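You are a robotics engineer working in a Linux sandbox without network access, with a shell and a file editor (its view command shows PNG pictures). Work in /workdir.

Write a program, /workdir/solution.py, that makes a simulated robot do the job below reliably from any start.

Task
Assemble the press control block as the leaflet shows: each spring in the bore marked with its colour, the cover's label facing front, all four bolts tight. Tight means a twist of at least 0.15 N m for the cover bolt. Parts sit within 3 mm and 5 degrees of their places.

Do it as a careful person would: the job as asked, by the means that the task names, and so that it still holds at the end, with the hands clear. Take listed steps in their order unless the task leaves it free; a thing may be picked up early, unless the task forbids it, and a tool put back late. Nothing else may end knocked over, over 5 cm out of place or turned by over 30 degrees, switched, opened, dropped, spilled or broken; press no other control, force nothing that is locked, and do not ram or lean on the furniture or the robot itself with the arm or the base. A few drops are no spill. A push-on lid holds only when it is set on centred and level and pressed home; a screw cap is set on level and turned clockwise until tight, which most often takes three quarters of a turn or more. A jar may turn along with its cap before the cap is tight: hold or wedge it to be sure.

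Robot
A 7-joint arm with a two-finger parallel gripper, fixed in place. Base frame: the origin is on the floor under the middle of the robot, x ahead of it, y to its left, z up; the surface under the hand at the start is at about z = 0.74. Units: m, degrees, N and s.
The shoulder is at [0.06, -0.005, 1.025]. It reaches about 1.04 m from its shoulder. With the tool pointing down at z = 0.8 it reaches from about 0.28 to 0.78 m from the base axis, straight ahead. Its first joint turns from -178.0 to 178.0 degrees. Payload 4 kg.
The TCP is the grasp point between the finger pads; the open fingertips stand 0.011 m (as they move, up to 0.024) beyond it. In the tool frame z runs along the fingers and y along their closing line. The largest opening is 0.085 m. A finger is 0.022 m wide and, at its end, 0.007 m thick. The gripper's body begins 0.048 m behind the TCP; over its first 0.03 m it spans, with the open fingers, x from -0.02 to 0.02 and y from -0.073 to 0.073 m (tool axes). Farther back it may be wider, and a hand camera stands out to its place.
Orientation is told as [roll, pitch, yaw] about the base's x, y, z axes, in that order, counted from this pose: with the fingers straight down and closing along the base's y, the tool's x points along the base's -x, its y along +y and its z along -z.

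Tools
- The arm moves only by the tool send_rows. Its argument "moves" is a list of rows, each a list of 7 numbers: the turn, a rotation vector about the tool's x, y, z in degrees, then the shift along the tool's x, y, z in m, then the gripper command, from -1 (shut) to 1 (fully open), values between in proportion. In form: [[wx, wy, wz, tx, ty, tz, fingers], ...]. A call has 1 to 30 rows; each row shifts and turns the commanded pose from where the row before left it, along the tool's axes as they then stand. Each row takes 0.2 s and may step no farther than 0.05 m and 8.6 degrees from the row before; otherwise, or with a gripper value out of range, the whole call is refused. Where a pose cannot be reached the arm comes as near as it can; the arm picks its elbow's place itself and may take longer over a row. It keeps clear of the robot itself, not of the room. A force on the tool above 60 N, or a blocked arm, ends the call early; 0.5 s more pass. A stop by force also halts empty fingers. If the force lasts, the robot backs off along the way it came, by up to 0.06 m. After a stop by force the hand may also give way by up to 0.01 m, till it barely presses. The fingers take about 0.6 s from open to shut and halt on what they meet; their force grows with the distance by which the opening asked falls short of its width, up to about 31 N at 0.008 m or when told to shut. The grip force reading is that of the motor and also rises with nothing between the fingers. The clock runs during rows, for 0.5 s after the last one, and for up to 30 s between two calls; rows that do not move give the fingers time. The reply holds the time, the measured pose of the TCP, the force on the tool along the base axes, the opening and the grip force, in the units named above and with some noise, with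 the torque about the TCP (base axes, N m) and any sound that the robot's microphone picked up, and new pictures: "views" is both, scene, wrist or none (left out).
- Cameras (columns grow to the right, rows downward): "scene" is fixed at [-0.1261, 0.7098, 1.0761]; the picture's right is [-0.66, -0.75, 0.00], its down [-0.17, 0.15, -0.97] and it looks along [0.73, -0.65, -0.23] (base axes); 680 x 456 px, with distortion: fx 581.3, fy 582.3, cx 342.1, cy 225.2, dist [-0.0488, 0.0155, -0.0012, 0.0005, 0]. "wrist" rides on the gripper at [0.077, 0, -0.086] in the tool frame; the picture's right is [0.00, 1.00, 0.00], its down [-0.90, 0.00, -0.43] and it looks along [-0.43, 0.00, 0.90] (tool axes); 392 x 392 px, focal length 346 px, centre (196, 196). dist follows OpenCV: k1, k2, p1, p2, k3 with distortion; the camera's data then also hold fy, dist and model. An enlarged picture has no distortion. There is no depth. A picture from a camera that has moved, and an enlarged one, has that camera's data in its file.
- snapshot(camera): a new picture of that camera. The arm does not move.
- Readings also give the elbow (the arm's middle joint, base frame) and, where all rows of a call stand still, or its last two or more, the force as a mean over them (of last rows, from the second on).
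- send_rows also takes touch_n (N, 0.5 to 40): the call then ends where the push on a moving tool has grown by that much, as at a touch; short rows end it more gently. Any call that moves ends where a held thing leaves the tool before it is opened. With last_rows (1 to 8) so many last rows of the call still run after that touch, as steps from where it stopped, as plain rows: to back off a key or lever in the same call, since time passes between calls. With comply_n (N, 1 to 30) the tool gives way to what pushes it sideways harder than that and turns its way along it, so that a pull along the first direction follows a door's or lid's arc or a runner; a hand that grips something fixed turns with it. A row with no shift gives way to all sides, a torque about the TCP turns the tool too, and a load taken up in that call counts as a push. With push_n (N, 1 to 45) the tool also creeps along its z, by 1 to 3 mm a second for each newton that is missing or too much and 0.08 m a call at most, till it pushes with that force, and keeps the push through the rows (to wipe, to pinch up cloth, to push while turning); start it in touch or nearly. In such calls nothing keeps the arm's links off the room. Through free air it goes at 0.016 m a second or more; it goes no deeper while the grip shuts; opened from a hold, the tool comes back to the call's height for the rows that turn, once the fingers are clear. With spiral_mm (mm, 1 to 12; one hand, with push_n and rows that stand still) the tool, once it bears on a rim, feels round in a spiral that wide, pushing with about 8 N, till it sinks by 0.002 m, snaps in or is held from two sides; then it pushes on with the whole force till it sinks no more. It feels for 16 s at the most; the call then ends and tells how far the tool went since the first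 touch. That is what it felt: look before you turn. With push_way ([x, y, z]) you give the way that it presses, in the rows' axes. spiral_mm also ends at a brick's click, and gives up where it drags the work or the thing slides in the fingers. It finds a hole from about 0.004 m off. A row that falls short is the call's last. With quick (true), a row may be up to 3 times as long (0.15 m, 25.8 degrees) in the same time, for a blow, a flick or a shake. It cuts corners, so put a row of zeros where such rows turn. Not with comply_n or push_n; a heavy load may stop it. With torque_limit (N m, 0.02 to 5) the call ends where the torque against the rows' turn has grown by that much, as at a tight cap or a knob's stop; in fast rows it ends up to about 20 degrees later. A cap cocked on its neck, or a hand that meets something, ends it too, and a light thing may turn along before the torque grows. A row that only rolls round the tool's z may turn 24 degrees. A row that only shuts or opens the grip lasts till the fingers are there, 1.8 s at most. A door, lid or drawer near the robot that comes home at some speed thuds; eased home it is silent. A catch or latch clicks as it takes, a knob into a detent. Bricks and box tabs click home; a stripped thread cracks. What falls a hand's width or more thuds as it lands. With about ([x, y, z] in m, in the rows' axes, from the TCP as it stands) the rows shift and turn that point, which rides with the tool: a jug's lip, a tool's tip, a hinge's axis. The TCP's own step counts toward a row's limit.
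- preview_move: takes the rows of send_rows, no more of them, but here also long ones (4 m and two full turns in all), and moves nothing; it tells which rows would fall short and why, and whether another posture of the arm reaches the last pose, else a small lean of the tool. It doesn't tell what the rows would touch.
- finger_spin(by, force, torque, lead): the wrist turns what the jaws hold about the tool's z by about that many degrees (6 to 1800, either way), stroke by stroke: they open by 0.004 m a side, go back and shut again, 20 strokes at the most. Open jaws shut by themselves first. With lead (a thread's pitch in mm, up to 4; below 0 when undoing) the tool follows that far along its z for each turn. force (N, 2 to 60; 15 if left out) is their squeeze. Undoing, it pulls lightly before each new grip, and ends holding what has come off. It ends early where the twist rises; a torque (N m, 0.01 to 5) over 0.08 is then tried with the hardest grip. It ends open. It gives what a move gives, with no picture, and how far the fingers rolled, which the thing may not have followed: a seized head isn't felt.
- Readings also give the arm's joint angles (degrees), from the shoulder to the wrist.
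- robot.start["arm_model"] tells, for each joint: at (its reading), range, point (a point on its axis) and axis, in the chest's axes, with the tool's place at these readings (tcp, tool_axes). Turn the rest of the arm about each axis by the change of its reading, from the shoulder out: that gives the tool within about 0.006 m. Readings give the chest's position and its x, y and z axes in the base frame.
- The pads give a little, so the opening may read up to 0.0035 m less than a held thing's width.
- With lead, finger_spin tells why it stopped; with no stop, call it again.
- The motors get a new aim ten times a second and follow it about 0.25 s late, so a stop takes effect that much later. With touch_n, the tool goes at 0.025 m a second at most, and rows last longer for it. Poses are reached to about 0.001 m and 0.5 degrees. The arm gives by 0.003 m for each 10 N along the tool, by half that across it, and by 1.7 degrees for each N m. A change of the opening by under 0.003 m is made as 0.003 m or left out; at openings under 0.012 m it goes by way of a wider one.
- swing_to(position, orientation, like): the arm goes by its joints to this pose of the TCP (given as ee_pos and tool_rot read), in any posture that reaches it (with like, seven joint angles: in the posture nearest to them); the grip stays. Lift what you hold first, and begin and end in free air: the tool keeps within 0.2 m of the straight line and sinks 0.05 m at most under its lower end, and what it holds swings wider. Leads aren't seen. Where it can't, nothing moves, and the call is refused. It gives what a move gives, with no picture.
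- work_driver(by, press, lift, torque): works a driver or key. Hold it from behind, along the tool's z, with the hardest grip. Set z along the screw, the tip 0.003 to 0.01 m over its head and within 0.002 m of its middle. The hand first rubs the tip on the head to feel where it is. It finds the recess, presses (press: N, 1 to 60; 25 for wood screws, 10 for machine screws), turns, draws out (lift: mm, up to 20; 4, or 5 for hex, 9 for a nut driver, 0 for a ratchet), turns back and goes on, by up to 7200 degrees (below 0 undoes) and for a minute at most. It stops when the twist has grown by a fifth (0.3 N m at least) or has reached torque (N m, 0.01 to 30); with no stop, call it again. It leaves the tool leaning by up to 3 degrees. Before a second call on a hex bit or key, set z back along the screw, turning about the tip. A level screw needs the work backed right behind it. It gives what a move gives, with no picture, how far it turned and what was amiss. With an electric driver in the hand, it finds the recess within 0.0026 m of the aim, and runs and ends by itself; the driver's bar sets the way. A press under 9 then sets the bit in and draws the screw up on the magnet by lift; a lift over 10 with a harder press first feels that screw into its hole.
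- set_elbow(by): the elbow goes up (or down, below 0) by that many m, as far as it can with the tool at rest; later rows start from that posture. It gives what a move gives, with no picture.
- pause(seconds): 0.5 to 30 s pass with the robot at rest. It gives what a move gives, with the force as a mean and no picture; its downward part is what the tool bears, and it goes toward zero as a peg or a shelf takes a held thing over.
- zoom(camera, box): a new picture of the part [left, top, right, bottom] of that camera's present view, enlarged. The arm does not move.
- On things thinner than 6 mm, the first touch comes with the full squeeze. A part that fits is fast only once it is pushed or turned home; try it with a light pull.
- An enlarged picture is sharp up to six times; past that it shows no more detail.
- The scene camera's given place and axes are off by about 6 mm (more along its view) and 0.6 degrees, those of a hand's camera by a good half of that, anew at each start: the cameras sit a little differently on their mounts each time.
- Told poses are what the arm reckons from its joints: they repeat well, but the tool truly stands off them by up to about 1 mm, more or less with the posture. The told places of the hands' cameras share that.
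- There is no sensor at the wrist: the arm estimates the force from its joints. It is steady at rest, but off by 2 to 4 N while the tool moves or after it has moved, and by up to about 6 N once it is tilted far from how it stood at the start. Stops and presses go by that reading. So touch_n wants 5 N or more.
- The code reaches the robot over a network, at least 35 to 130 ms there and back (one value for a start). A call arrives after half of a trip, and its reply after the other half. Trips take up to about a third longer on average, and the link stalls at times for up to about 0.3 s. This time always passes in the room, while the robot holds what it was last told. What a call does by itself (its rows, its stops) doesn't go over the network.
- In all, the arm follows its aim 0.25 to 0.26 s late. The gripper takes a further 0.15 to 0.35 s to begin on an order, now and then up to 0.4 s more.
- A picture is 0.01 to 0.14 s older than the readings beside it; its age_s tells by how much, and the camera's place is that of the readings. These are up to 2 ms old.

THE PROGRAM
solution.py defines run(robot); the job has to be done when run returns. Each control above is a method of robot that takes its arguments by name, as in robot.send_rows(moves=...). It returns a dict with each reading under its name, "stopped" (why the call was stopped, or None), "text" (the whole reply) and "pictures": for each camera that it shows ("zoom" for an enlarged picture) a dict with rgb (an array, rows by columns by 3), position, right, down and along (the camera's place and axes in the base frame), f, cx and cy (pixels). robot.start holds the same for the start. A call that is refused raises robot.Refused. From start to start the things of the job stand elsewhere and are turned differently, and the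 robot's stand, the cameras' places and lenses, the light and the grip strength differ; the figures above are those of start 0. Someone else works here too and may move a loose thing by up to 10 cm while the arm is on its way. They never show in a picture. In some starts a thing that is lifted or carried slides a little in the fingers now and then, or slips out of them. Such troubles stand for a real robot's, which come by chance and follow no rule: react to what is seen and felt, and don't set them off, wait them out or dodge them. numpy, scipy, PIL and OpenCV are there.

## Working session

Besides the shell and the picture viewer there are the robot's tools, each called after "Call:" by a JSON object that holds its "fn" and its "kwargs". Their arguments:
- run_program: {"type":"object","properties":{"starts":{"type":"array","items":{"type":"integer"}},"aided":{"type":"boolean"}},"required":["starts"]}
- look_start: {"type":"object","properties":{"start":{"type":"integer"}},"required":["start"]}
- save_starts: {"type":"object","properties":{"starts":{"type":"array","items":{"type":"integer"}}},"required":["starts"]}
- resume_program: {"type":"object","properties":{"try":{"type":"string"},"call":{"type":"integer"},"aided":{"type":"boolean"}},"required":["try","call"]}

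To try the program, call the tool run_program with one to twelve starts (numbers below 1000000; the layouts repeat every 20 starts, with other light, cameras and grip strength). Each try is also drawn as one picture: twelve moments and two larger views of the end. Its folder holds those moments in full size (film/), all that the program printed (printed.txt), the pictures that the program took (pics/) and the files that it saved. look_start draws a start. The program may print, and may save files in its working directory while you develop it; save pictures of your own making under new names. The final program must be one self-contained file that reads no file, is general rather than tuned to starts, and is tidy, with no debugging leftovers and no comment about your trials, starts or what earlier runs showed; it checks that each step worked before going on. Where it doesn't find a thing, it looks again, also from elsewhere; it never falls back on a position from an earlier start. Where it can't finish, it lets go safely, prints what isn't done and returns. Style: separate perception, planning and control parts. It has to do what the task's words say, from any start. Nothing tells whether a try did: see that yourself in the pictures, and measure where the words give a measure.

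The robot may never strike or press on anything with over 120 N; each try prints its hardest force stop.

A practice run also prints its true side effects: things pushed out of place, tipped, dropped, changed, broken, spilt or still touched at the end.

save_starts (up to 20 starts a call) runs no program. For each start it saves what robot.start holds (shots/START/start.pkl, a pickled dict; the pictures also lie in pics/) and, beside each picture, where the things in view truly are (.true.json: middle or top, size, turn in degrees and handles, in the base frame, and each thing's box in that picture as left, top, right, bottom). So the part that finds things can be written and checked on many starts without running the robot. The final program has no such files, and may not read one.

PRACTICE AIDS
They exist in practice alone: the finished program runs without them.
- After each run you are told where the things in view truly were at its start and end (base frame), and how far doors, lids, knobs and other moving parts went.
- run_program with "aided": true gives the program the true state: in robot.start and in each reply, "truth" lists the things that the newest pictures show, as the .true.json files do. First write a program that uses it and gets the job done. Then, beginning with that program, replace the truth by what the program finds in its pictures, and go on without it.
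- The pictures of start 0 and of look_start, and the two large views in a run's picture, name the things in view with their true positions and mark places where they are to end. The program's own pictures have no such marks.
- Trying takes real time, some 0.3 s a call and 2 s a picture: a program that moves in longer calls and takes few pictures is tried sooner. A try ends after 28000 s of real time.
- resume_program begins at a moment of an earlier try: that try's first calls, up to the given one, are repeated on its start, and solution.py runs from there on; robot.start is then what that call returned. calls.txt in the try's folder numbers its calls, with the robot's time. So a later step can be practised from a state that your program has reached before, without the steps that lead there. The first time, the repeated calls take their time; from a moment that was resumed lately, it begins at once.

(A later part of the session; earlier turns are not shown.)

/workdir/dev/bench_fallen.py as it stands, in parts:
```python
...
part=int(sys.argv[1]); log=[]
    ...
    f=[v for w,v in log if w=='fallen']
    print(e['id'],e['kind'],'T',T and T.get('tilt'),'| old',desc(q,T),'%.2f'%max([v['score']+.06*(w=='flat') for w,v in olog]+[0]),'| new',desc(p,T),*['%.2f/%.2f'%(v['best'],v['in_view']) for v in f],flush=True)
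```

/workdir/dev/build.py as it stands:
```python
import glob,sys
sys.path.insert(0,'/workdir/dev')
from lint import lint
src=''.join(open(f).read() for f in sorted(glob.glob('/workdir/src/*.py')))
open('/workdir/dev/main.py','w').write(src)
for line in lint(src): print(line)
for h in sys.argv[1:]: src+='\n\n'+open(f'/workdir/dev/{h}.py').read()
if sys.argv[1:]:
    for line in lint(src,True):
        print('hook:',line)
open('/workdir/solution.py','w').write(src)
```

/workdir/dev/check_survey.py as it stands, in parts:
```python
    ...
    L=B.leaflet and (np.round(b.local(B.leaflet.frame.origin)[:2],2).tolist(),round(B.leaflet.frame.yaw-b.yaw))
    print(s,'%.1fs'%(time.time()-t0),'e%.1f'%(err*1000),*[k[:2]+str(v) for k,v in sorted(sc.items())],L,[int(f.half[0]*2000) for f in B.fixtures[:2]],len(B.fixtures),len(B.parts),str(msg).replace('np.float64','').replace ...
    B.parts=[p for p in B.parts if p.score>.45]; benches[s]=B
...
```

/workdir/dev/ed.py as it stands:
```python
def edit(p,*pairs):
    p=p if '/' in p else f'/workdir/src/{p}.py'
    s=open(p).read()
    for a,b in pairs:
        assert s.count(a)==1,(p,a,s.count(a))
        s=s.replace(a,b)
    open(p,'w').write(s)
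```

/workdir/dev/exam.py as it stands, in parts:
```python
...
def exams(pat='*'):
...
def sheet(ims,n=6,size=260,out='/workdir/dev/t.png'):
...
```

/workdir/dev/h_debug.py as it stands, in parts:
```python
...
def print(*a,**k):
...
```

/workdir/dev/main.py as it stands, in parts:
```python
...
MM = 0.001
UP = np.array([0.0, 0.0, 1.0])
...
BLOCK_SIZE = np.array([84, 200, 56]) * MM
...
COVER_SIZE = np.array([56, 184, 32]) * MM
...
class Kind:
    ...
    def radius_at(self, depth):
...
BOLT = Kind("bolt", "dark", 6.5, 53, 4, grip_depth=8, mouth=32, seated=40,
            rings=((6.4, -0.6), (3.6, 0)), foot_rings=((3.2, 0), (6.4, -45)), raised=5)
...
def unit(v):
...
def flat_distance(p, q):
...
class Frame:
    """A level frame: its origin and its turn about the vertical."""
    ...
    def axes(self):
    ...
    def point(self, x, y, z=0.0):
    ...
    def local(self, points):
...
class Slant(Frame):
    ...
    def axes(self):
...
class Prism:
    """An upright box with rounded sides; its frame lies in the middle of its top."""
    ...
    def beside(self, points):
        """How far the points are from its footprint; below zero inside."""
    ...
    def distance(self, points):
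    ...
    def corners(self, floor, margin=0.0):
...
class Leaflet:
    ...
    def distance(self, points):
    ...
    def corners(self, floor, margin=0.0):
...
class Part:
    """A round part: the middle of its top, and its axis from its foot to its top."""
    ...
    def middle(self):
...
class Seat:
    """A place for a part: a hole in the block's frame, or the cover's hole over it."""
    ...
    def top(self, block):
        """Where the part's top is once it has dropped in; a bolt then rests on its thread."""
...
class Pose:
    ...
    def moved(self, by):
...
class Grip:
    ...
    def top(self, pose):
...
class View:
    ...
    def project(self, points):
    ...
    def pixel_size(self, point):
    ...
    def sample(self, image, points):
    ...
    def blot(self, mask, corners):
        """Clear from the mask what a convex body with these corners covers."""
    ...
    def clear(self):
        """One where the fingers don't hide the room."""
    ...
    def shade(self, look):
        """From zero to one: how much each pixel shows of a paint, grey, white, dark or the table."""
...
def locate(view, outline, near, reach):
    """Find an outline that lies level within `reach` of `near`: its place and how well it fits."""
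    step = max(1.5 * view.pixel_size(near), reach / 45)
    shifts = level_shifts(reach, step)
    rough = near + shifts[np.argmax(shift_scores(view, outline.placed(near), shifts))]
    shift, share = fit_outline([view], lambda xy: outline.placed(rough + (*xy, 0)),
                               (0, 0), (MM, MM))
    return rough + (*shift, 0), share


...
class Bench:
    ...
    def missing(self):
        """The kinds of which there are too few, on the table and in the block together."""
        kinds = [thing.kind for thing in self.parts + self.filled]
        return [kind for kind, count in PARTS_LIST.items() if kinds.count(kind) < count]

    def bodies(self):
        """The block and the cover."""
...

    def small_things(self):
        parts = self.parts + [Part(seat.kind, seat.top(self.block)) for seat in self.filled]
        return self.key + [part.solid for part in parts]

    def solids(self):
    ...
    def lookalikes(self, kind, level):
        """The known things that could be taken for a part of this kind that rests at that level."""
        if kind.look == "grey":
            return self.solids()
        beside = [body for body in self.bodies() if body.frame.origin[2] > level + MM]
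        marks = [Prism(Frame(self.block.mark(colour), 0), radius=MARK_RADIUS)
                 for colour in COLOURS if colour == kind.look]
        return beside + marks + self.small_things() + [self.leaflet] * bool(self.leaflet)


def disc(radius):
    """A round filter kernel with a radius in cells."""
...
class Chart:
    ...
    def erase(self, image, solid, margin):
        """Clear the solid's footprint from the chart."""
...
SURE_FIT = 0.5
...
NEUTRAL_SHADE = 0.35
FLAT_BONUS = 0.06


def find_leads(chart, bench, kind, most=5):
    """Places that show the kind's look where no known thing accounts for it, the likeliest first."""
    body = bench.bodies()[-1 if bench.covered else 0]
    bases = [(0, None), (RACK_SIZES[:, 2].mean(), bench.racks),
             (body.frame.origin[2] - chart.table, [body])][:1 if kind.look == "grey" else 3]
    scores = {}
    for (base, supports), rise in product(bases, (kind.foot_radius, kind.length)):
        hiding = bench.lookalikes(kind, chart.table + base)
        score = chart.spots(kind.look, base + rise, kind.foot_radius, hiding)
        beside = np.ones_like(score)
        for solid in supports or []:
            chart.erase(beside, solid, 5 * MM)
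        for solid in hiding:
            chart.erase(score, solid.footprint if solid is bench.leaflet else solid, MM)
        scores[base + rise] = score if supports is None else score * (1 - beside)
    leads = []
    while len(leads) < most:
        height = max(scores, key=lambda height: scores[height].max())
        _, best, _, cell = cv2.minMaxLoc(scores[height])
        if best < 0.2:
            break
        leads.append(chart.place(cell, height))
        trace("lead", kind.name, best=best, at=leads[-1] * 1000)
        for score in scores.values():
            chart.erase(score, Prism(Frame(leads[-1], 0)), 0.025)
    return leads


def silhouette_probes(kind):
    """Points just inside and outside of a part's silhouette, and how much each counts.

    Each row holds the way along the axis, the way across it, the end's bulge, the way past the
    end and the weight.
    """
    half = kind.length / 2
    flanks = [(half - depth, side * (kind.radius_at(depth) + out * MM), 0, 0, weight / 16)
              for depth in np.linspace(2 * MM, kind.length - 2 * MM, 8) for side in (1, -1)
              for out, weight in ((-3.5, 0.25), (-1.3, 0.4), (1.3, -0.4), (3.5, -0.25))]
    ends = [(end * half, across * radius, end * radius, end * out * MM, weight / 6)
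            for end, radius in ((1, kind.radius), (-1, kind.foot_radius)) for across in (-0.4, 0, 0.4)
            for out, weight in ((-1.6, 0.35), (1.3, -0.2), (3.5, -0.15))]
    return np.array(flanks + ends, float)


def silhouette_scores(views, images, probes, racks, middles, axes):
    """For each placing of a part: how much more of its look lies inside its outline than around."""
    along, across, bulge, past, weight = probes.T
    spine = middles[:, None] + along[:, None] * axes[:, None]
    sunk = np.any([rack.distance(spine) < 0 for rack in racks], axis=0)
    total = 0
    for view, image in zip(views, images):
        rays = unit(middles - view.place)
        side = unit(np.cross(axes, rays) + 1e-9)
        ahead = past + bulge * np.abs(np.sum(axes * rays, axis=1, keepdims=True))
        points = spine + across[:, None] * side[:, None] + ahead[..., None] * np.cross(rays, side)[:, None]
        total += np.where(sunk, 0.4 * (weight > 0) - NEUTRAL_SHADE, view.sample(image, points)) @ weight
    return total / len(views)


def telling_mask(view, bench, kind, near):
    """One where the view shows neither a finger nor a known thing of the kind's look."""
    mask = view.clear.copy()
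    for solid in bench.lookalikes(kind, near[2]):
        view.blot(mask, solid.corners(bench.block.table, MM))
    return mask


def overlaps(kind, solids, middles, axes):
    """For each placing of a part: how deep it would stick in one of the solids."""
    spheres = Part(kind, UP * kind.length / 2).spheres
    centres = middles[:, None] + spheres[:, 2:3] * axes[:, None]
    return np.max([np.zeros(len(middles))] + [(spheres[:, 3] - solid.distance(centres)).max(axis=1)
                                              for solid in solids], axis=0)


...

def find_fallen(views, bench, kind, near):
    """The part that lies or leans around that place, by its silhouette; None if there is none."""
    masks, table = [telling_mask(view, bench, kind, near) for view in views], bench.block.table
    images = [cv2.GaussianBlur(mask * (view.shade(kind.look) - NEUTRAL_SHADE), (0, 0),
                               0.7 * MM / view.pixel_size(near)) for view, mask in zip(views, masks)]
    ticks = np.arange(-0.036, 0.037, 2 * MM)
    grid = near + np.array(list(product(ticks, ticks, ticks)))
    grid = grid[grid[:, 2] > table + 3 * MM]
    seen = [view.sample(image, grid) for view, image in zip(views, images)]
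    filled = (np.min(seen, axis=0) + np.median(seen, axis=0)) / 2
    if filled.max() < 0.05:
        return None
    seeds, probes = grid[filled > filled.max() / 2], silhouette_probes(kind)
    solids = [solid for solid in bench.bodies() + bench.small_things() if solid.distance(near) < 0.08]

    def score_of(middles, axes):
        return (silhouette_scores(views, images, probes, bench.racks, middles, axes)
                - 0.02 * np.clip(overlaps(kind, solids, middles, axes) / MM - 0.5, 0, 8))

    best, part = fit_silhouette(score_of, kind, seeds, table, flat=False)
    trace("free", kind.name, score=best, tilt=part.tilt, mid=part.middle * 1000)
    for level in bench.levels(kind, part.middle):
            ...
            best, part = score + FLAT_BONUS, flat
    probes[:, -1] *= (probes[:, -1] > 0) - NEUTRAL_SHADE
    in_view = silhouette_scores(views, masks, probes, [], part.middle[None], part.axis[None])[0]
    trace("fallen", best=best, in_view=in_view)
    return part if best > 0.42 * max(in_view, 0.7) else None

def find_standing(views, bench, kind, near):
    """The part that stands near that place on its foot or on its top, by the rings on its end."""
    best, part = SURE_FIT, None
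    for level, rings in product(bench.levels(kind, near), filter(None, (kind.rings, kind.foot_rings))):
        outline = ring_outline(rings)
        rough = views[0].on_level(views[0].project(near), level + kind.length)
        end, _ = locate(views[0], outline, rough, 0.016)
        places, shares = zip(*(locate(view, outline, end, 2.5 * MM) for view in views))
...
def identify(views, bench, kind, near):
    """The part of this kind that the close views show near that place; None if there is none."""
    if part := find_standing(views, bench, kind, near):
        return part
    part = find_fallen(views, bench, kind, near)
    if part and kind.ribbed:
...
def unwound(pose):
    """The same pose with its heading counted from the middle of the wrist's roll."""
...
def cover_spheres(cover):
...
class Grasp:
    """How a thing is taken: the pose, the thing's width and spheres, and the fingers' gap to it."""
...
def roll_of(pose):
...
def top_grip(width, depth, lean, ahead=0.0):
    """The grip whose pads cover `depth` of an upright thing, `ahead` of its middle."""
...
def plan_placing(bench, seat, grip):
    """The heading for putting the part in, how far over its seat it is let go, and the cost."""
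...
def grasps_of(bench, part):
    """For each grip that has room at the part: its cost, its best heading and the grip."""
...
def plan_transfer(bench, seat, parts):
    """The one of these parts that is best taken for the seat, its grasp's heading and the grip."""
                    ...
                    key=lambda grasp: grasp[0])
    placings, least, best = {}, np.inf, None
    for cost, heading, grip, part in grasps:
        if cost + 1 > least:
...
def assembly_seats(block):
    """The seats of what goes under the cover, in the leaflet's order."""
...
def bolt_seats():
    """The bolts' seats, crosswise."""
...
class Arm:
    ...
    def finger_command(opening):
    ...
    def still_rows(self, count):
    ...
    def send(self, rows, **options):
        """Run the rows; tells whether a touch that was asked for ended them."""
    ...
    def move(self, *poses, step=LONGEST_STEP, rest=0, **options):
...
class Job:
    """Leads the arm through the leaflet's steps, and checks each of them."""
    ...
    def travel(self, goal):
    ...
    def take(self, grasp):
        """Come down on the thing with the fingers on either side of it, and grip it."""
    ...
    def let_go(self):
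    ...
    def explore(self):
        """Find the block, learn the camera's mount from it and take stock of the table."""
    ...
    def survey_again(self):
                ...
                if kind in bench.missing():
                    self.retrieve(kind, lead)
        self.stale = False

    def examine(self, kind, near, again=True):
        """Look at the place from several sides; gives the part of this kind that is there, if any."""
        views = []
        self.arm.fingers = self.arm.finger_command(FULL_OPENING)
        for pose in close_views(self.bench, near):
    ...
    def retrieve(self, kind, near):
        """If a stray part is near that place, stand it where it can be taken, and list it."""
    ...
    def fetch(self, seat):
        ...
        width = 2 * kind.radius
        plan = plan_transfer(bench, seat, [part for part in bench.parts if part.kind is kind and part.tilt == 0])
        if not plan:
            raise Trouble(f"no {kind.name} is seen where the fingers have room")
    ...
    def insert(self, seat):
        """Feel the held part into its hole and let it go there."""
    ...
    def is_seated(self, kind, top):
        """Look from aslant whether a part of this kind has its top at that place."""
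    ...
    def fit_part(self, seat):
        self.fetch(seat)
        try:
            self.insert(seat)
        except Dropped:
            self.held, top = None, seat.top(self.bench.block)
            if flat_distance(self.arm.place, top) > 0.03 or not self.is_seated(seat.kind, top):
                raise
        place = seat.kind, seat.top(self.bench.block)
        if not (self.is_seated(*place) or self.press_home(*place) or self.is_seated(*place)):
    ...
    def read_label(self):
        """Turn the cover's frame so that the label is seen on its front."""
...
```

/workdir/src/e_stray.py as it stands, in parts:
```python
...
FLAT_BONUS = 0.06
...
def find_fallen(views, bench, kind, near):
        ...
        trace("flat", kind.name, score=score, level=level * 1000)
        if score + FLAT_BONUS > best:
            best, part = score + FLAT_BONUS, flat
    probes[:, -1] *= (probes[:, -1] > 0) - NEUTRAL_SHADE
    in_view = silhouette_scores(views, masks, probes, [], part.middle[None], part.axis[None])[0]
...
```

```bash
cd /workdir/dev; cat > dbg1.py <<'E'
from exam import *
ims=[]
for e in exams('041*'):
    if e['id'] in ('041_start21:0','041_start24:0','041_start26:7'):
        for v in e['V'][:2]:
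            gx,gy=v.gradients; px=v.pixel_size(e['near'])*1000
            mag=np.sqrt((gx**2+gy**2).sum(-1))/px
            J=np.dstack([(gx**2-gy**2).sum(-1),(2*gx*gy).sum(-1)])/px**2
            F=J/(mag**2+.8**2)[...,None]
            hsv=np.dstack([(np.degrees(np.arctan2(F[...,1],F[...,0]))%360)/2,np.full(mag.shape,255),np.hypot(F[...,0],F[...,1])*255]).astype(np.uint8)
            busy=cv2.morphologyEx((mag>.8).astype(np.uint8),cv2.MORPH_CLOSE,(m.disc(2.5/px)>.5).astype(np.uint8))
            ims+=[v.rgb.astype(np.uint8),cv2.cvtColor(hsv,cv2.COLOR_HSV2RGB),np.dstack([busy*255,busy*255,v.shade('grey')*255]).astype(np.uint8)]
            print(e['id'],px,np.percentile(mag,[10,30,50,70]))
sheet(ims,n=6,size=260)
E
python3 dbg1.py
```

```text
041_start21:0 0.31475761019472953 [0.08487075 0.14646245 0.21368464 0.3219213 ]
041_start21:0 0.3153661723875175 [0.08831792 0.14819659 0.21921889 0.36400473]
041_start24:0 0.31445174774317575 [0.08470693 0.13477581 0.18748078 0.26555016]
041_start24:0 0.31499203790955554 [0.07995946 0.1294331  0.18682291 0.30828647]
041_start26:7 0.2734570285314495 [0.08268236 0.13747476 0.20039955 0.31104892]
041_start26:7 0.2741685137782568 [0.08139772 0.13420814 0.19565466 0.31167772]
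```

View /workdir/dev/t.png

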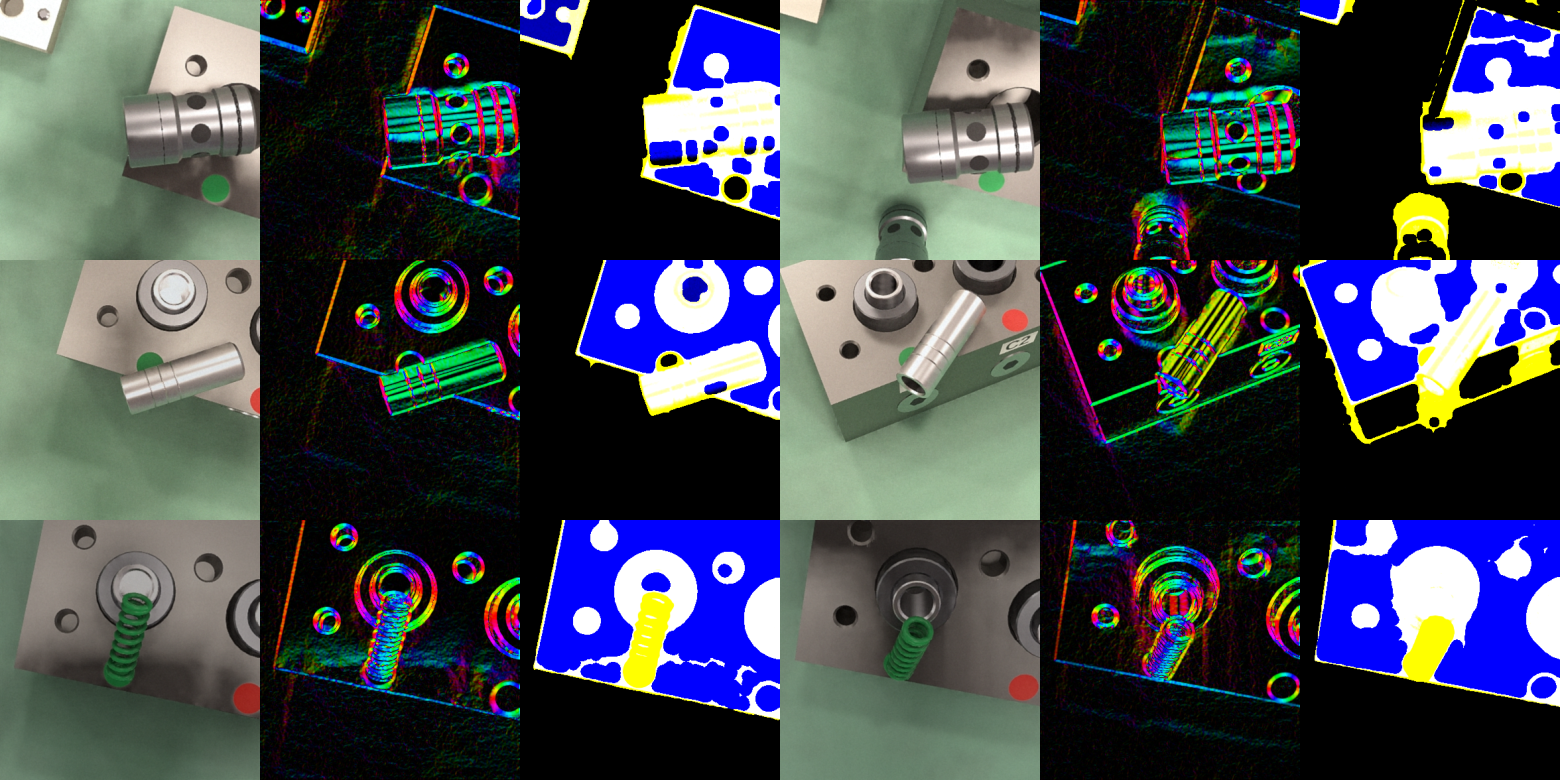

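```bash
cd /workdir/dev; cat > dbg1.py <<'E'
from exam import *
for e in exams('041_start30'):
    if e['id'].endswith(':7'):
        B=e['B']; p=m.identify(e['V'],B,e['K'],e['near']); print(p, B.block.local(p.top))
        g=list(m.grasps_of(B,p)); print([(round(c,1),round(h),gr.lean,gr.offset.round(4)) for c,h,gr in g])
        seat=m.Seat(m.ORIFICE,m.ORIFICE_HOLE,'o')
        print([m.plan_placing(B,seat,gr) for c,h,gr in g]); B.parts.append(p)
        print([m.plan_placing(B,seat,gr) for c,h,gr in g])
log=[]
m.trace=lambda *w,**v: log.append(v)
import collections
tp=collections.defaultdict(list); fp=collections.defaultdict(list)
for e in exams('0[234][1-9]*'):
    if not e['truth'] or not e['K']: continue
    log.clear(); p=m.find_standing(e['V'],e['B'],e['K'],e['near']); T=e['T']
    best=max(v['share'] for v in log if v['look']) if any(v['look'] for v in log) else 0
    ok=T and (T['tilt']<3 or T['tilt']>177) and p and np.linalg.norm(p.middle-T['centre'])<.006
    (tp if ok else fp)[e['kind'].split()[-1]].append((round(best,2),e['id'][4:]) if not ok and best>.4 else round(best,2))
for k in tp: print(k,'TRUE',sorted(tp[k])[:8],'FALSE',[x for x in fp[k] if isinstance(x,tuple)])
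E
python3 dbg1.py 2>&1 | sed 's/np.float64//g'
```

```text
Part(kind=Kind(name='orifice', look='brass', radius=0.006, length=0.024, foot_radius=0.006, grip_depth=0.009000000000000001, mouth=0.0, seated=0.012, rings=((0.005, 0.0), (0.006, -0.001), (0.0012, 0.0)), foot_rings=(), ribbed=(), raised=0.0), top=array([0.58493097, 0.01991721, 0.81971807]), axis=array([0., 0., 1.])) [ 0.00533491 -0.02971851  0.024     ]
[((3.3), 262, 0, array([ 0.    ,  0.    , -0.0147])), ((4.0), 92, 10, array([-0.0033,  0.    , -0.0145])), ((5.1), 92, 18, array([-0.006,  0.   , -0.014])), ((5.7), 92, 25, array([-0.0083,  0.    , -0.0133])), ((6.3), 92, 31, array([-0.0102,  0.    , -0.0125])), ((6.9), 102, 37, array([-0.0121,  0.    , -0.0116])), ((7.7), 102, 43, array([-0.0139,  0.    , -0.0104]))]
[None, ((272.31715706632), (0.002714285714285716), (3.181048590115456)), ((272.31715706632), (0.00528571428571429), (2.555768091342563)), ((262.31715706632), (0.004428571428571433), (2.373683917596731)), ((262.31715706632), (0.004428571428571433), (2.3757243452551795)), ((112.31715706632002), (0.004428571428571433), (2.7044573762463973)), ((242.31715706632002), (0.00528571428571429), (3.035126601915233))]
[None, None, None, None, None, None, None]
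poppet TRUE [(0.69), (0.71), (0.71), (0.72), (0.72), (0.73), (0.74), (0.75)] FALSE []
cage TRUE [(0.67), (0.69), (0.74), (0.74), (0.75), (0.76), (0.76), (0.76)] FALSE []
dowel TRUE [(0.67), (0.74), (0.76), (0.76), (0.78), (0.82), (0.83), (0.86)] FALSE []
bolt TRUE [(0.66), (0.7), (0.7), (0.76), (0.77), (0.78), (0.81), (0.84)] FALSE [((0.52), 'start23:14'), ((0.54), 'start23:15'), ((0.56), 'start23:16'), ((0.54), 'start23:17')]
orifice TRUE [(0.8), (0.87), (0.89), (0.9), (0.9), (0.91), (0.92), (0.92)] FALSE []
spring TRUE [(0.61), (0.62), (0.62), (0.64), (0.65), (0.65), (0.65), (0.69)] FALSE []
```

```bash
cd /workdir; cp dev/main.py dev/main_old.py; python3 - <<'E'
import sys,re; sys.path.insert(0,'dev')
from ed import edit
s=open('src/e_stray.py').read()
a=s.index('def silhouette_probes'); b=s.index('def overlaps')
s=s[:a]+'''def silhouette_probes(kind):
    """Points in and around a part's silhouette, and how much each counts.

    Each row holds the way along the axis, the way across it, the end's bulge, the way past the
    end, and the weights of the kind's look and of streaks along the axis.
    """
    half = kind.length / 2
    flanks = [(half - depth, side * (share * kind.radius_at(depth) + out * MM), 0, 0, look / 16, streak / 16)
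              for depth in np.linspace(2 * MM, kind.length - 2 * MM, 8) for side in (1, -1)
              for share, out, look, streak in ((0.3, 0, 0, 0.2), (1, -3.5, 0.25, 0.15), (1, -1.3, 0.4, 0.25),
                                               (1, 1.3, -0.4, -0.25), (1, 3.5, -0.25, -0.15))]
    ends = [(end * half, across * radius, end * radius, end * out * MM, look / 6, streak / 6)
            for end, radius in ((1, kind.radius), (-1, kind.foot_radius)) for across in (-0.4, 0, 0.4)
            for out, look, streak in ((-2.2, 0.35, 0.15), (0, 0, -0.25), (1.3, -0.2, 0), (3.5, -0.15, -0.05))]
    return np.array(flanks + ends, float)


def silhouette_scores(views, images, probes, racks, middles, axes):
    """For each placing of a part: how much more the inside of its outline is like it than the outside."""
    along, across, bulge, past, look, streak = probes.T
    spine = middles[:, None] + along[:, None] * axes[:, None]
    sunk = np.any([rack.distance(spine) < 0 for rack in racks], axis=0)
    total = 0
    for view, image in zip(views, images):
        rays = unit(middles - view.place)
        side = unit(np.cross(axes, rays) + 1e-9)
        ahead = past + bulge * np.abs(np.sum(axes * rays, axis=1, keepdims=True))
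        points = spine + across[:, None] * side[:, None] + ahead[..., None] * np.cross(rays, side)[:, None]
        shown, cosine, sine = np.moveaxis(view.sample(image, points), -1, 0)
        twice = 2 * np.arctan2(*(view.project(middles + MM * axes) - view.project(middles)).T[::-1])
        total += (np.where(sunk, 0.4 * (look > 0) - NEUTRAL_SHADE, shown) @ look
                  + cosine @ streak * np.cos(twice) + sine @ streak * np.sin(twice))
    return total / len(views)


def telling_mask(view, bench, kind, near):
    """One where the view shows neither a finger nor a known thing of the kind's look."""
    mask = view.clear.copy()
    for solid in bench.lookalikes(kind, near[2]):
        view.blot(mask, solid.corners(bench.block.table, MM))
    return mask


def cue_image(view, mask, kind, near):
    """How much the view shows of the kind's look, then the cosine and sine of twice its streaks' way.

    A steel part's flank is streaked along its axis, which tells it from the steel block too.
    """
    pixel = view.pixel_size(near) / MM
    x, y = view.gradients
    streaks = np.dstack([(y * y - x * x).sum(axis=-1), -2 * (x * y).sum(axis=-1)])
    streaks /= (x * x + y * y).sum(axis=-1, keepdims=True) + (FAINT_STREAK * pixel) ** 2
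    image = np.dstack([mask * (view.shade(kind.look) - NEUTRAL_SHADE),
                       streaks * view.clear[..., None] * (kind.look == "grey")])
    return cv2.GaussianBlur(image, (0, 0), 0.7 / pixel)


'''+s[b:]
a=s.index('def find_fallen'); b=s.index('    solids = [solid for solid in bench.bodies()')
s=s[:a]+'''def likely_places(views, images, near, floor):
    """Places around `near` at which all views show something like a part."""
    ticks = np.arange(-0.04, 0.041, 2 * MM)
    grid = near + np.array(list(product(ticks, ticks, ticks)))
    grid = grid[grid[:, 2] > floor + 3 * MM]
    seen = [view.sample(cv2.GaussianBlur(image, (0, 0), 1.5 * MM / view.pixel_size(near)), grid)
            for view, image in zip(views, images)]
    seen = [cues[:, 0] + np.hypot(*cues[:, 1:].T) for cues in seen]
    filled = (np.min(seen, axis=0) + np.median(seen, axis=0)) / 2
    return grid[filled > max(filled.max() / 2, 0.05)]


def find_fallen(views, bench, kind, near):
    """The part that lies or leans around that place, by its silhouette; None if there is none."""
    masks, table = [telling_mask(view, bench, kind, near) for view in views], bench.block.table
    images = [cue_image(view, mask, kind, near) for view, mask in zip(views, masks)]
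    seeds, probes = likely_places(views, images, near, table), silhouette_probes(kind)
    if not len(seeds):
        return None
'''+s[b:]
open('src/e_stray.py','w').write(s)
edit('e_stray',
("FLAT_BONUS = 0.06\n","FAINT_STREAK = 0.8\nFLAT_BONUS = 0.06\n"),
("""    probes[:, -1] *= (probes[:, -1] > 0) - NEUTRAL_SHADE
    in_view = silhouette_scores(views, masks, probes, [], part.middle[None], part.axis[None])[0]
""","""    probes[:, 4] *= (probes[:, 4] > 0) - NEUTRAL_SHADE
    in_view = silhouette_scores(views, [mask[..., None] * np.float32((1, 0, 0)) for mask in masks],
                                probes, [], part.middle[None], part.axis[None])[0]
"""),
("""            chart.erase(score, Prism(Frame(leads[-1], 0)), 0.025)
    return leads
""","""            chart.erase(score, Prism(Frame(leads[-1], 0)), 0.025)
    if kind.look == "grey" and not bench.covered:   # on the block's top it shows only from close by
        leads += [bench.block.point(0, y, kind.length / 2) for y in (0.075, 0.025, -0.025, -0.075)]
    return leads
"""),
("    best, part = SURE_FIT, None\n","    best, part = 0.58, None\n"),
("rough, 0.016)","rough, 0.045)"),
("""    if part := find_standing(views, bench, kind, near):
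        return part
""","""    part = find_standing(views, bench, kind, near)
    if part and not any(solid.distance(part.middle) < 0 for solid in bench.small_things()):
        return part
"""))
edit('b_view',("reach / 45)","reach / 80)"))
edit('d_survey',("""        return beside + marks + self.small_things() + [self.leaflet] * bool(self.leaflet)
""","""        parts = [part.solid for part in self.all_parts() if kind.look in (part.kind.look, "dark")]
        return beside + marks + parts + self.key + [self.leaflet] * bool(self.leaflet)
"""),
("""    def small_things(self):
        parts = self.parts + [Part(seat.kind, seat.top(self.block)) for seat in self.filled]
        return self.key + [part.solid for part in parts]
""","""    def all_parts(self):
        return self.parts + [Part(seat.kind, seat.top(self.block)) for seat in self.filled]

    def small_things(self):
        return self.key + [part.solid for part in self.all_parts()]
"""),
("        kinds = [thing.kind for thing in self.parts + self.filled]\n","        kinds = [part.kind for part in self.all_parts()]\n"))
edit('g_plan',("""    placings, least, best = {}, np.inf, None
""","""    bench = replace(bench, parts=[other for other in bench.parts if other not in parts])
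    placings, least, best = {}, np.inf, None
"""))
edit('i_job',("""                    self.retrieve(kind, lead)
        self.stale = False
""","""                    self.retrieve(kind, lead)
        for seat in bolt_seats() if bench.covered else assembly_seats(bench.block):
            if (seat.kind in bench.missing() and seat not in bench.filled
                    and self.is_seated(seat.kind, seat.top(bench.block))):
                bench.filled.append(seat)
        self.stale = False
"""),
("""        plan = plan_transfer(bench, seat, [part for part in bench.parts if part.kind is kind and part.tilt == 0])
""","""        standing = [part for part in bench.parts if part.kind is kind and part.tilt == 0]
        in_the_way = [part for part in standing if bench.block.solid.beside(part.top) < 0]
        plan = plan_transfer(bench, seat, in_the_way) or plan_transfer(bench, seat, standing)
"""),
("""        self.fetch(seat)
        try:
            self.insert(seat)
        except Dropped:
            self.held, top = None, seat.top(self.bench.block)
            if flat_distance(self.arm.place, top) > 0.03 or not self.is_seated(seat.kind, top):
                raise
""","""        if seat in self.bench.filled:
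            return
        self.fetch(seat)
        self.insert(seat)
"""))
E
python3 dev/build.py; cd dev; sed -i 's/        if m.find_standing(e\[.V.\],e\[.B.\],e\[.K.\],e\[.near.\]): continue/        if e["K"].look!="grey" and not re.search("start(26|23:1[4-7])",e["id"]) or m.find_standing(e["V"],e["B"],e["K"],e["near"]): continue/' bench_fallen.py; sed -i "s/print(e\['id'\],e\['kind'\],'T'/print(e['id'].replace('_start',':'),e['kind'],'T'/" bench_fallen.py
time (OMP_NUM_THREADS=1 python3 bench_fallen.py 0 '04*' > r0.txt 2>&1 &  OMP_NUM_THREADS=1 python3 bench_fallen.py 1 '04*' > r1.txt 2>&1; wait); cat r0.txt r1.txt | sort | grep -v "111:1[2-9]\|111:2"
```

```text
                                                                                                        ~^^^^^^^^^
                                                                                                        ~^^^^^^^^^
    print(e['id'].replace('_start',':'),e['kind'],'T',T and T.get('tilt'),'| old',desc(q,T),'%.2f'%max([v['score']+.06*(w=='flat') for w,v in olog]+[0]),'| new',desc(p,T),*['%.2f/%.2f'%(v['best'],v['in_view']) for v in f],flush=True)
    print(e['id'].replace('_start',':'),e['kind'],'T',T and T.get('tilt'),'| old',desc(q,T),'%.2f'%max([v['score']+.06*(w=='flat') for w,v in olog]+[0]),'| new',desc(p,T),*['%.2f/%.2f'%(v['best'],v['in_view']) for v in f],flush=True)
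  File "/workdir/dev/bench_fallen.py", line 21, in <module>
  File "/workdir/dev/bench_fallen.py", line 21, in <module>
KeyError: 'score'
KeyError: 'score'
Traceback (most recent call last):
Traceback (most recent call last):
real	0m9.240s
user	0m12.981s
sys	0m2.049s
```

```bash
cd /workdir/dev; sed -i "s/for w,v in olog\]+\[0\]/for w,v in olog if 'score' in v]+[0]/" bench_fallen.py
time (OMP_NUM_THREADS=1 python3 bench_fallen.py 0 '04*' > r0.txt 2>&1 &  OMP_NUM_THREADS=1 python3 bench_fallen.py 1 '04*' > r1.txt 2>&1; wait); cat r0.txt r1.txt | sort | grep -v "111:1[2-9]\|111:2"
```

```text
040:111:10 cage T None | old tilt 90 at [525, 147, 755] 0.34 | new tilt 90 at [519, 147, 755] 0.50/0.91
040:111:11 cage T None | old tilt 90 at [526, 147, 755] 0.34 | new tilt 90 at [519, 147, 755] 0.48/0.91
040:111:3 cage T None | old tilt 90 at [524, 168, 755] 0.40 | new tilt 90 at [521, 168, 755] 0.58/0.68
040:111:8 cage T None | old tilt 90 at [527, 146, 755] 0.32 | new tilt 82 at [530, 146, 760] 0.46/0.56
041:21:0 cage T 90 | old NONE 0.20 | new tilt 99 [0, 0, 3] 0.44/0.19
041:21:1 cage T 90 | old tilt 90 [-2, 3, 0] 0.49 | new tilt 90 [-2, 4, 0] 0.69/1.00
041:21:3 cage T None | old NONE 0.00 | new NONE
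041:22:2 poppet T 0 | old NONE 0.00 | new NONE 0.20/0.42
041:22:3 poppet T 0 | old NONE 0.00 | new NONE 0.21/0.39
041:23:1 cage T 90 | old tilt 90 [-3, -3, -1] 0.48 | new tilt 90 [-3, -3, -1] 0.66/1.00
041:23:14 bolt T None | old tilt 177 at [627, 71, 786] 0.44 | new tilt 177 at [627, 71, 787] 0.46/0.62
041:23:15 bolt T None | old tilt 13 at [624, 74, 793] 0.39 | new tilt 13 at [625, 74, 793] 0.41/0.67
041:23:16 bolt T None | old tilt 177 at [628, 72, 775] 0.38 | new tilt 13 at [625, 74, 793] 0.40/0.66
041:23:17 bolt T None | old tilt 177 at [628, 72, 775] 0.38 | new tilt 13 at [625, 73, 792] 0.39/0.67
041:23:4 cage T 90 | old tilt 90 [-1, 2, -1] 0.47 | new tilt 90 [-2, 2, -1] 0.62/1.00
041:23:5 cage T 90 | old tilt 90 [-4, 1, -1] 0.51 | new tilt 90 [-4, 1, -1] 0.69/1.00
041:23:7 poppet T 90 | old tilt 90 [-1, 0, 0] 0.63 | new tilt 90 [-1, 0, 0] 0.95/1.00
041:23:8 poppet T 90 | old tilt 90 [-1, -1, 0] 0.64 | new tilt 90 [-1, 0, 0] 1.03/1.00
041:24:0 poppet T 90 | old NONE 0.00 | new tilt 90 [-2, 0, 1] 0.42/0.14
041:24:1 poppet T 90 | old NONE 0.22 | new tilt 90 [-2, 0, 1] 0.45/0.15
041:24:2 poppet T 90 | old NONE 0.00 | new tilt 90 [-2, 1, 1] 0.43/0.14
041:24:3 poppet T 90 | old NONE 0.22 | new tilt 90 [-2, 1, 1] 0.44/0.14
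041:24:4 poppet T 90 | old NONE 0.00 | new tilt 90 [-1, 0, 1] 0.40/0.14
041:24:5 poppet T 90 | old NONE 0.22 | new tilt 90 [-2, 1, 1] 0.45/0.14
041:24:6 poppet T 90 | old NONE 0.22 | new tilt 90 [-2, 1, 1] 0.42/0.14
041:25:0 cage T 90 | old tilt 90 [0, 0, 0] 0.57 | new tilt 90 [0, 0, 0] 0.68/1.00
041:25:1 cage T 90 | old tilt 90 [-2, 1, 1] 0.48 | new tilt 87 [-1, 0, 3] 0.60/1.00
041:25:3 cage T 90 | old tilt 90 [1, 1, 0] 0.48 | new tilt 81 [-2, -2, 5] 0.64/1.00
041:25:4 cage T 90 | old tilt 90 [-2, -2, 0] 0.53 | new tilt 89 [-3, -3, 4] 0.73/1.00
041:25:8 poppet T 89 | old tilt 90 [1, 2, 0] 0.51 | new tilt 90 [-2, -1, 0] 0.78/0.84
041:26:0 cage T 90 | old tilt 90 [3, 0, -1] 0.50 | new tilt 90 [-1, -2, -1] 0.71/1.00
041:26:2 poppet T 90 | old tilt 90 [0, -1, 0] 0.70 | new tilt 90 [0, -1, 0] 1.05/0.99
041:26:3 poppet T 90 | old tilt 90 [-1, 0, 0] 0.61 | new tilt 90 [0, 0, 0] 0.91/1.00
041:26:5 dowel T 90 | old tilt 90 [1, 1, 0] 0.80 | new tilt 90 [1, 1, 0] 1.29/1.00
041:26:7 green spring T 128 | old NONE 0.29 | new tilt 131 [0, 1, -2] 0.55/0.64
041:26:8 green spring T 128 | old NONE 0.29 | new tilt 130 [-1, 1, -2] 0.53/0.64
041:26:9 green spring T 128 | old NONE 0.29 | new tilt 130 [-1, 0, -2] 0.53/0.64
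041:30:1 cage T 0 | old NONE 0.00 | new NONE 0.17/0.13
041:35:0 poppet T 90 | old tilt 90 [-1, 1, -1] 0.61 | new tilt 90 [0, 1, -1] 1.00/0.87
041:35:1 poppet T 90 | old tilt 90 [1, 0, -1] 0.61 | new tilt 90 [0, 1, -1] 0.88/1.00
041:35:3 dowel T 90 | old tilt 90 [0, 1, -1] 0.74 | new tilt 75 [0, 1, 2] 1.18/1.00
real	1m56.784s
user	3m39.288s
sys	0m7.198s
```

```bash
cd /workdir; python3 - <<'E'
import sys,re; sys.path.insert(0,'dev')
from ed import edit
s=open('src/e_stray.py').read()
a=s.index('def telling_mask'); b=s.index('def overlaps')
s=s[:a]+'''def cue_masks(view, bench, kind, near):
    """Where the view can show a part by its look, and where by its streaks: on the steel block."""
    by_look, off_block = view.clear.copy(), np.ones_like(view.clear)
    for solid in bench.lookalikes(kind, near[2]):
        view.blot(by_look, solid.corners(bench.block.table, MM))
    if kind.look == "grey":
        view.blot(off_block, Prism(bench.block, BLOCK_SIZE[:2] / 2 - 2 * MM).corners(bench.block.origin[2]))
    return by_look, view.clear * (1 - off_block)


def cue_image(view, masks, kind, near):
    """How much the view shows of the kind's look, then the cosine and sine of twice its streaks' way."""
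    pixel = view.pixel_size(near) / MM
    x, y = view.gradients
    weight = masks[1] / ((x * x + y * y).sum(axis=-1) + (FAINT_STREAK * pixel) ** 2)
    image = np.dstack([masks[0] * (view.shade(kind.look) - NEUTRAL_SHADE),
                       weight * (y * y - x * x).sum(axis=-1), weight * (-2 * x * y).sum(axis=-1)])
    return cv2.GaussianBlur(image, (0, 0), 0.7 / pixel)


'''+s[b:]
open('src/e_stray.py','w').write(s)
edit('e_stray',
("[telling_mask(view, bench, kind, near) for","[cue_masks(view, bench, kind, near) for"),
("((0.3, 0, 0, 0.2), (1, -3.5, 0.25, 0.15), (1, -1.3, 0.4, 0.25),","((0.3, 0, 0, 0.25), (1, -3.5, 0.25, 0.2), (1, -1.3, 0.4, 0.4),"),
("(1, 1.3, -0.4, -0.25), (1, 3.5, -0.25, -0.15))","(1, 1.3, -0.4, -0.35), (1, 3.5, -0.25, -0.2))"),
("((-2.2, 0.35, 0.15), (0, 0, -0.25), (1.3, -0.2, 0), (3.5, -0.15, -0.05))","((-1.8, 0.35, 0.2), (0, 0, -0.4), (1.3, -0.2, 0), (3.5, -0.15, -0.1))"),
("[mask[..., None] * np.float32((1, 0, 0)) for mask in masks]","[np.maximum(*pair)[..., None] * np.float32((1, 0, 0)) for pair in masks]"),
("""        if score + FLAT_BONUS > best:
            best, part = score + FLAT_BONUS, flat
""","""        if score + FLAT_BONUS > best:
            best, part = score + FLAT_BONUS, flat
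"""))
E
python3 dev/build.py; cd dev
time (OMP_NUM_THREADS=1 python3 bench_fallen.py 0 '04*' > r0.txt 2>&1 &  OMP_NUM_THREADS=1 python3 bench_fallen.py 1 '04*' > r1.txt 2>&1; wait); cat r0.txt r1.txt | sort | grep -v "111:1[2-9]\|111:2\|1\.00$"
```

```text
040:111:10 cage T None | old tilt 90 at [525, 147, 755] 0.34 | new tilt 90 at [525, 147, 755] 0.35/0.75
040:111:11 cage T None | old tilt 90 at [526, 147, 755] 0.34 | new tilt 90 at [526, 147, 755] 0.35/0.71
040:111:3 cage T None | old tilt 90 at [524, 168, 755] 0.40 | new tilt 90 at [524, 168, 755] 0.40/0.62
040:111:8 cage T None | old tilt 90 at [527, 146, 755] 0.32 | new tilt 90 at [527, 146, 755] 0.32/0.59
041:21:0 cage T 90 | old NONE 0.20 | new tilt 90 [0, -1, 1] 0.42/0.87
041:21:3 cage T None | old NONE 0.00 | new NONE
041:22:2 poppet T 0 | old NONE 0.00 | new NONE 0.24/0.97
041:22:3 poppet T 0 | old NONE 0.00 | new NONE 0.21/0.91
041:23:14 bolt T None | old tilt 177 at [627, 71, 786] 0.44 | new tilt 177 at [627, 71, 787] 0.45/0.63
041:23:15 bolt T None | old tilt 13 at [624, 74, 793] 0.39 | new tilt 13 at [624, 74, 793] 0.40/0.66
041:23:16 bolt T None | old tilt 177 at [628, 72, 775] 0.38 | new tilt 177 at [628, 72, 776] 0.38/0.70
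041:23:17 bolt T None | old tilt 177 at [628, 72, 775] 0.38 | new tilt 176 at [628, 72, 775] 0.38/0.71
041:24:0 poppet T 90 | old NONE 0.00 | new tilt 90 [-1, 1, 1] 0.46/0.75
041:24:1 poppet T 90 | old NONE 0.22 | new tilt 90 [-1, 1, 1] 0.49/0.75
041:24:2 poppet T 90 | old NONE 0.00 | new tilt 90 [-1, 1, 1] 0.46/0.74
041:24:3 poppet T 90 | old NONE 0.22 | new tilt 90 [-1, 1, 1] 0.48/0.75
041:24:4 poppet T 90 | old NONE 0.00 | new tilt 90 [-1, 0, 1] 0.47/0.75
041:24:5 poppet T 90 | old NONE 0.22 | new tilt 90 [-1, 1, 1] 0.48/0.75
041:24:6 poppet T 90 | old NONE 0.22 | new tilt 90 [0, 1, 1] 0.48/0.76
041:25:8 poppet T 89 | old tilt 90 [1, 2, 0] 0.51 | new tilt 90 [1, 2, 0] 0.52/0.97
041:26:2 poppet T 90 | old tilt 90 [0, -1, 0] 0.70 | new tilt 90 [0, -1, 0] 0.72/0.99
041:26:7 green spring T 128 | old NONE 0.29 | new tilt 49 [-1, 1, -2] 0.54/0.64
041:26:8 green spring T 128 | old NONE 0.29 | new tilt 49 [-1, 0, -2] 0.53/0.64
041:26:9 green spring T 128 | old NONE 0.29 | new tilt 131 [-1, 1, -2] 0.53/0.64
041:30:1 cage T 0 | old NONE 0.00 | new NONE 0.21/0.71
041:35:0 poppet T 90 | old tilt 90 [-1, 1, -1] 0.61 | new tilt 90 [0, 1, -1] 0.63/0.85
real	2m6.138s
user	4m0.124s
sys	0m6.477s
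```

```bash
cd /workdir; python3 - <<'E'
import sys,re; sys.path.insert(0,'dev')
from ed import edit
edit('d_survey',("""        table = self.block.table
        levels = [table] + [solid.frame.origin[2] for solid in self.bodies() + self.racks
                            if solid.beside(place) < 0.01]
        in_rack = kind.raised and any(rack.beside(place) < -8 * MM for rack in self.racks)
        return levels + [table + kind.raised] * bool(in_rack)
""","""        table = self.block.table
        tops = [solid.frame.origin[2] for solid in self.bodies() + self.racks if solid.beside(place) < 0.01]
        in_rack = kind.raised and any(rack.beside(place) < -8 * MM for rack in self.racks)
        by_its_head = [top + kind.grip_depth - kind.length for top in tops if kind is BOLT]
        return [table, *tops, *[table + kind.raised] * bool(in_rack),
                *(level for level in by_its_head if level > table)]
"""))
E
cat > dev/h_pivot.py <<'E'
def _run(robot):
    j=Job(robot); j.explore(); j.read_label(); b=j.bench; c=b.cover; a=j.arm
    def st(tag):
        a.look(); t=[t for t in _S['truth'] if 'control cover' in t['name']]
        _print(tag,'tcp',np.round(a.place,3),'F',a.reply['ft_force'],[(x['centre'],x['tilt']) for x in t])
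    grip=top_grip(COVER_SIZE[0],0.026,0)
    opts=[unwound(grip.pose(c.point(0,e*0.072),c.yaw+90*e)) for e in (1,-1)]
    pose=min(opts,key=roll_of); e=1 if pose is opts[0] else -1
    way=c.axes[:,1]*-e
    a.fingers=a.finger_command(.07); j.travel(pose.moved(UP*.04)); j.take(Grasp(pose,COVER_SIZE[0],cover_spheres(c)))
    _print('force',a.reply['gripper_force'],'roll',roll_of(pose))
    R=0.164; hinge=pose.place+way*R
    for lo,hi in ((0,30),(30,60),(60,85)):
        a.move(*[replace(pose,place=hinge-way*R*np.cos(t)+UP*R*np.sin(t)) for t in np.radians(np.arange(lo,hi+1,5))],rest=2); st('arc %d'%hi)
    a.move(a.pose.moved(UP*.04),rest=3); st('lifted')
    a.send(a.still_rows(15)); st('later')
    a.move(a.pose.moved(-UP*.08),touch_n=10); st('touch')
    p=a.pose; hinge=p.place+way*0.016-UP*R
    for lo,hi in ((95,120),(120,150),(150,178)):
        a.move(*[replace(p,place=hinge-way*R*np.cos(t)+UP*(R*np.sin(t)+0.016*(t-np.pi/2)/(np.pi/2))) for t in np.radians(np.arange(lo,hi+1,4))],rest=2); st('arc %d'%hi)
    j.let_go(); a.move(a.pose.moved(UP*.15),rest=2); st('end')
E
python3 dev/build.py h_debug h_pivot
```

```text
(no output)
```

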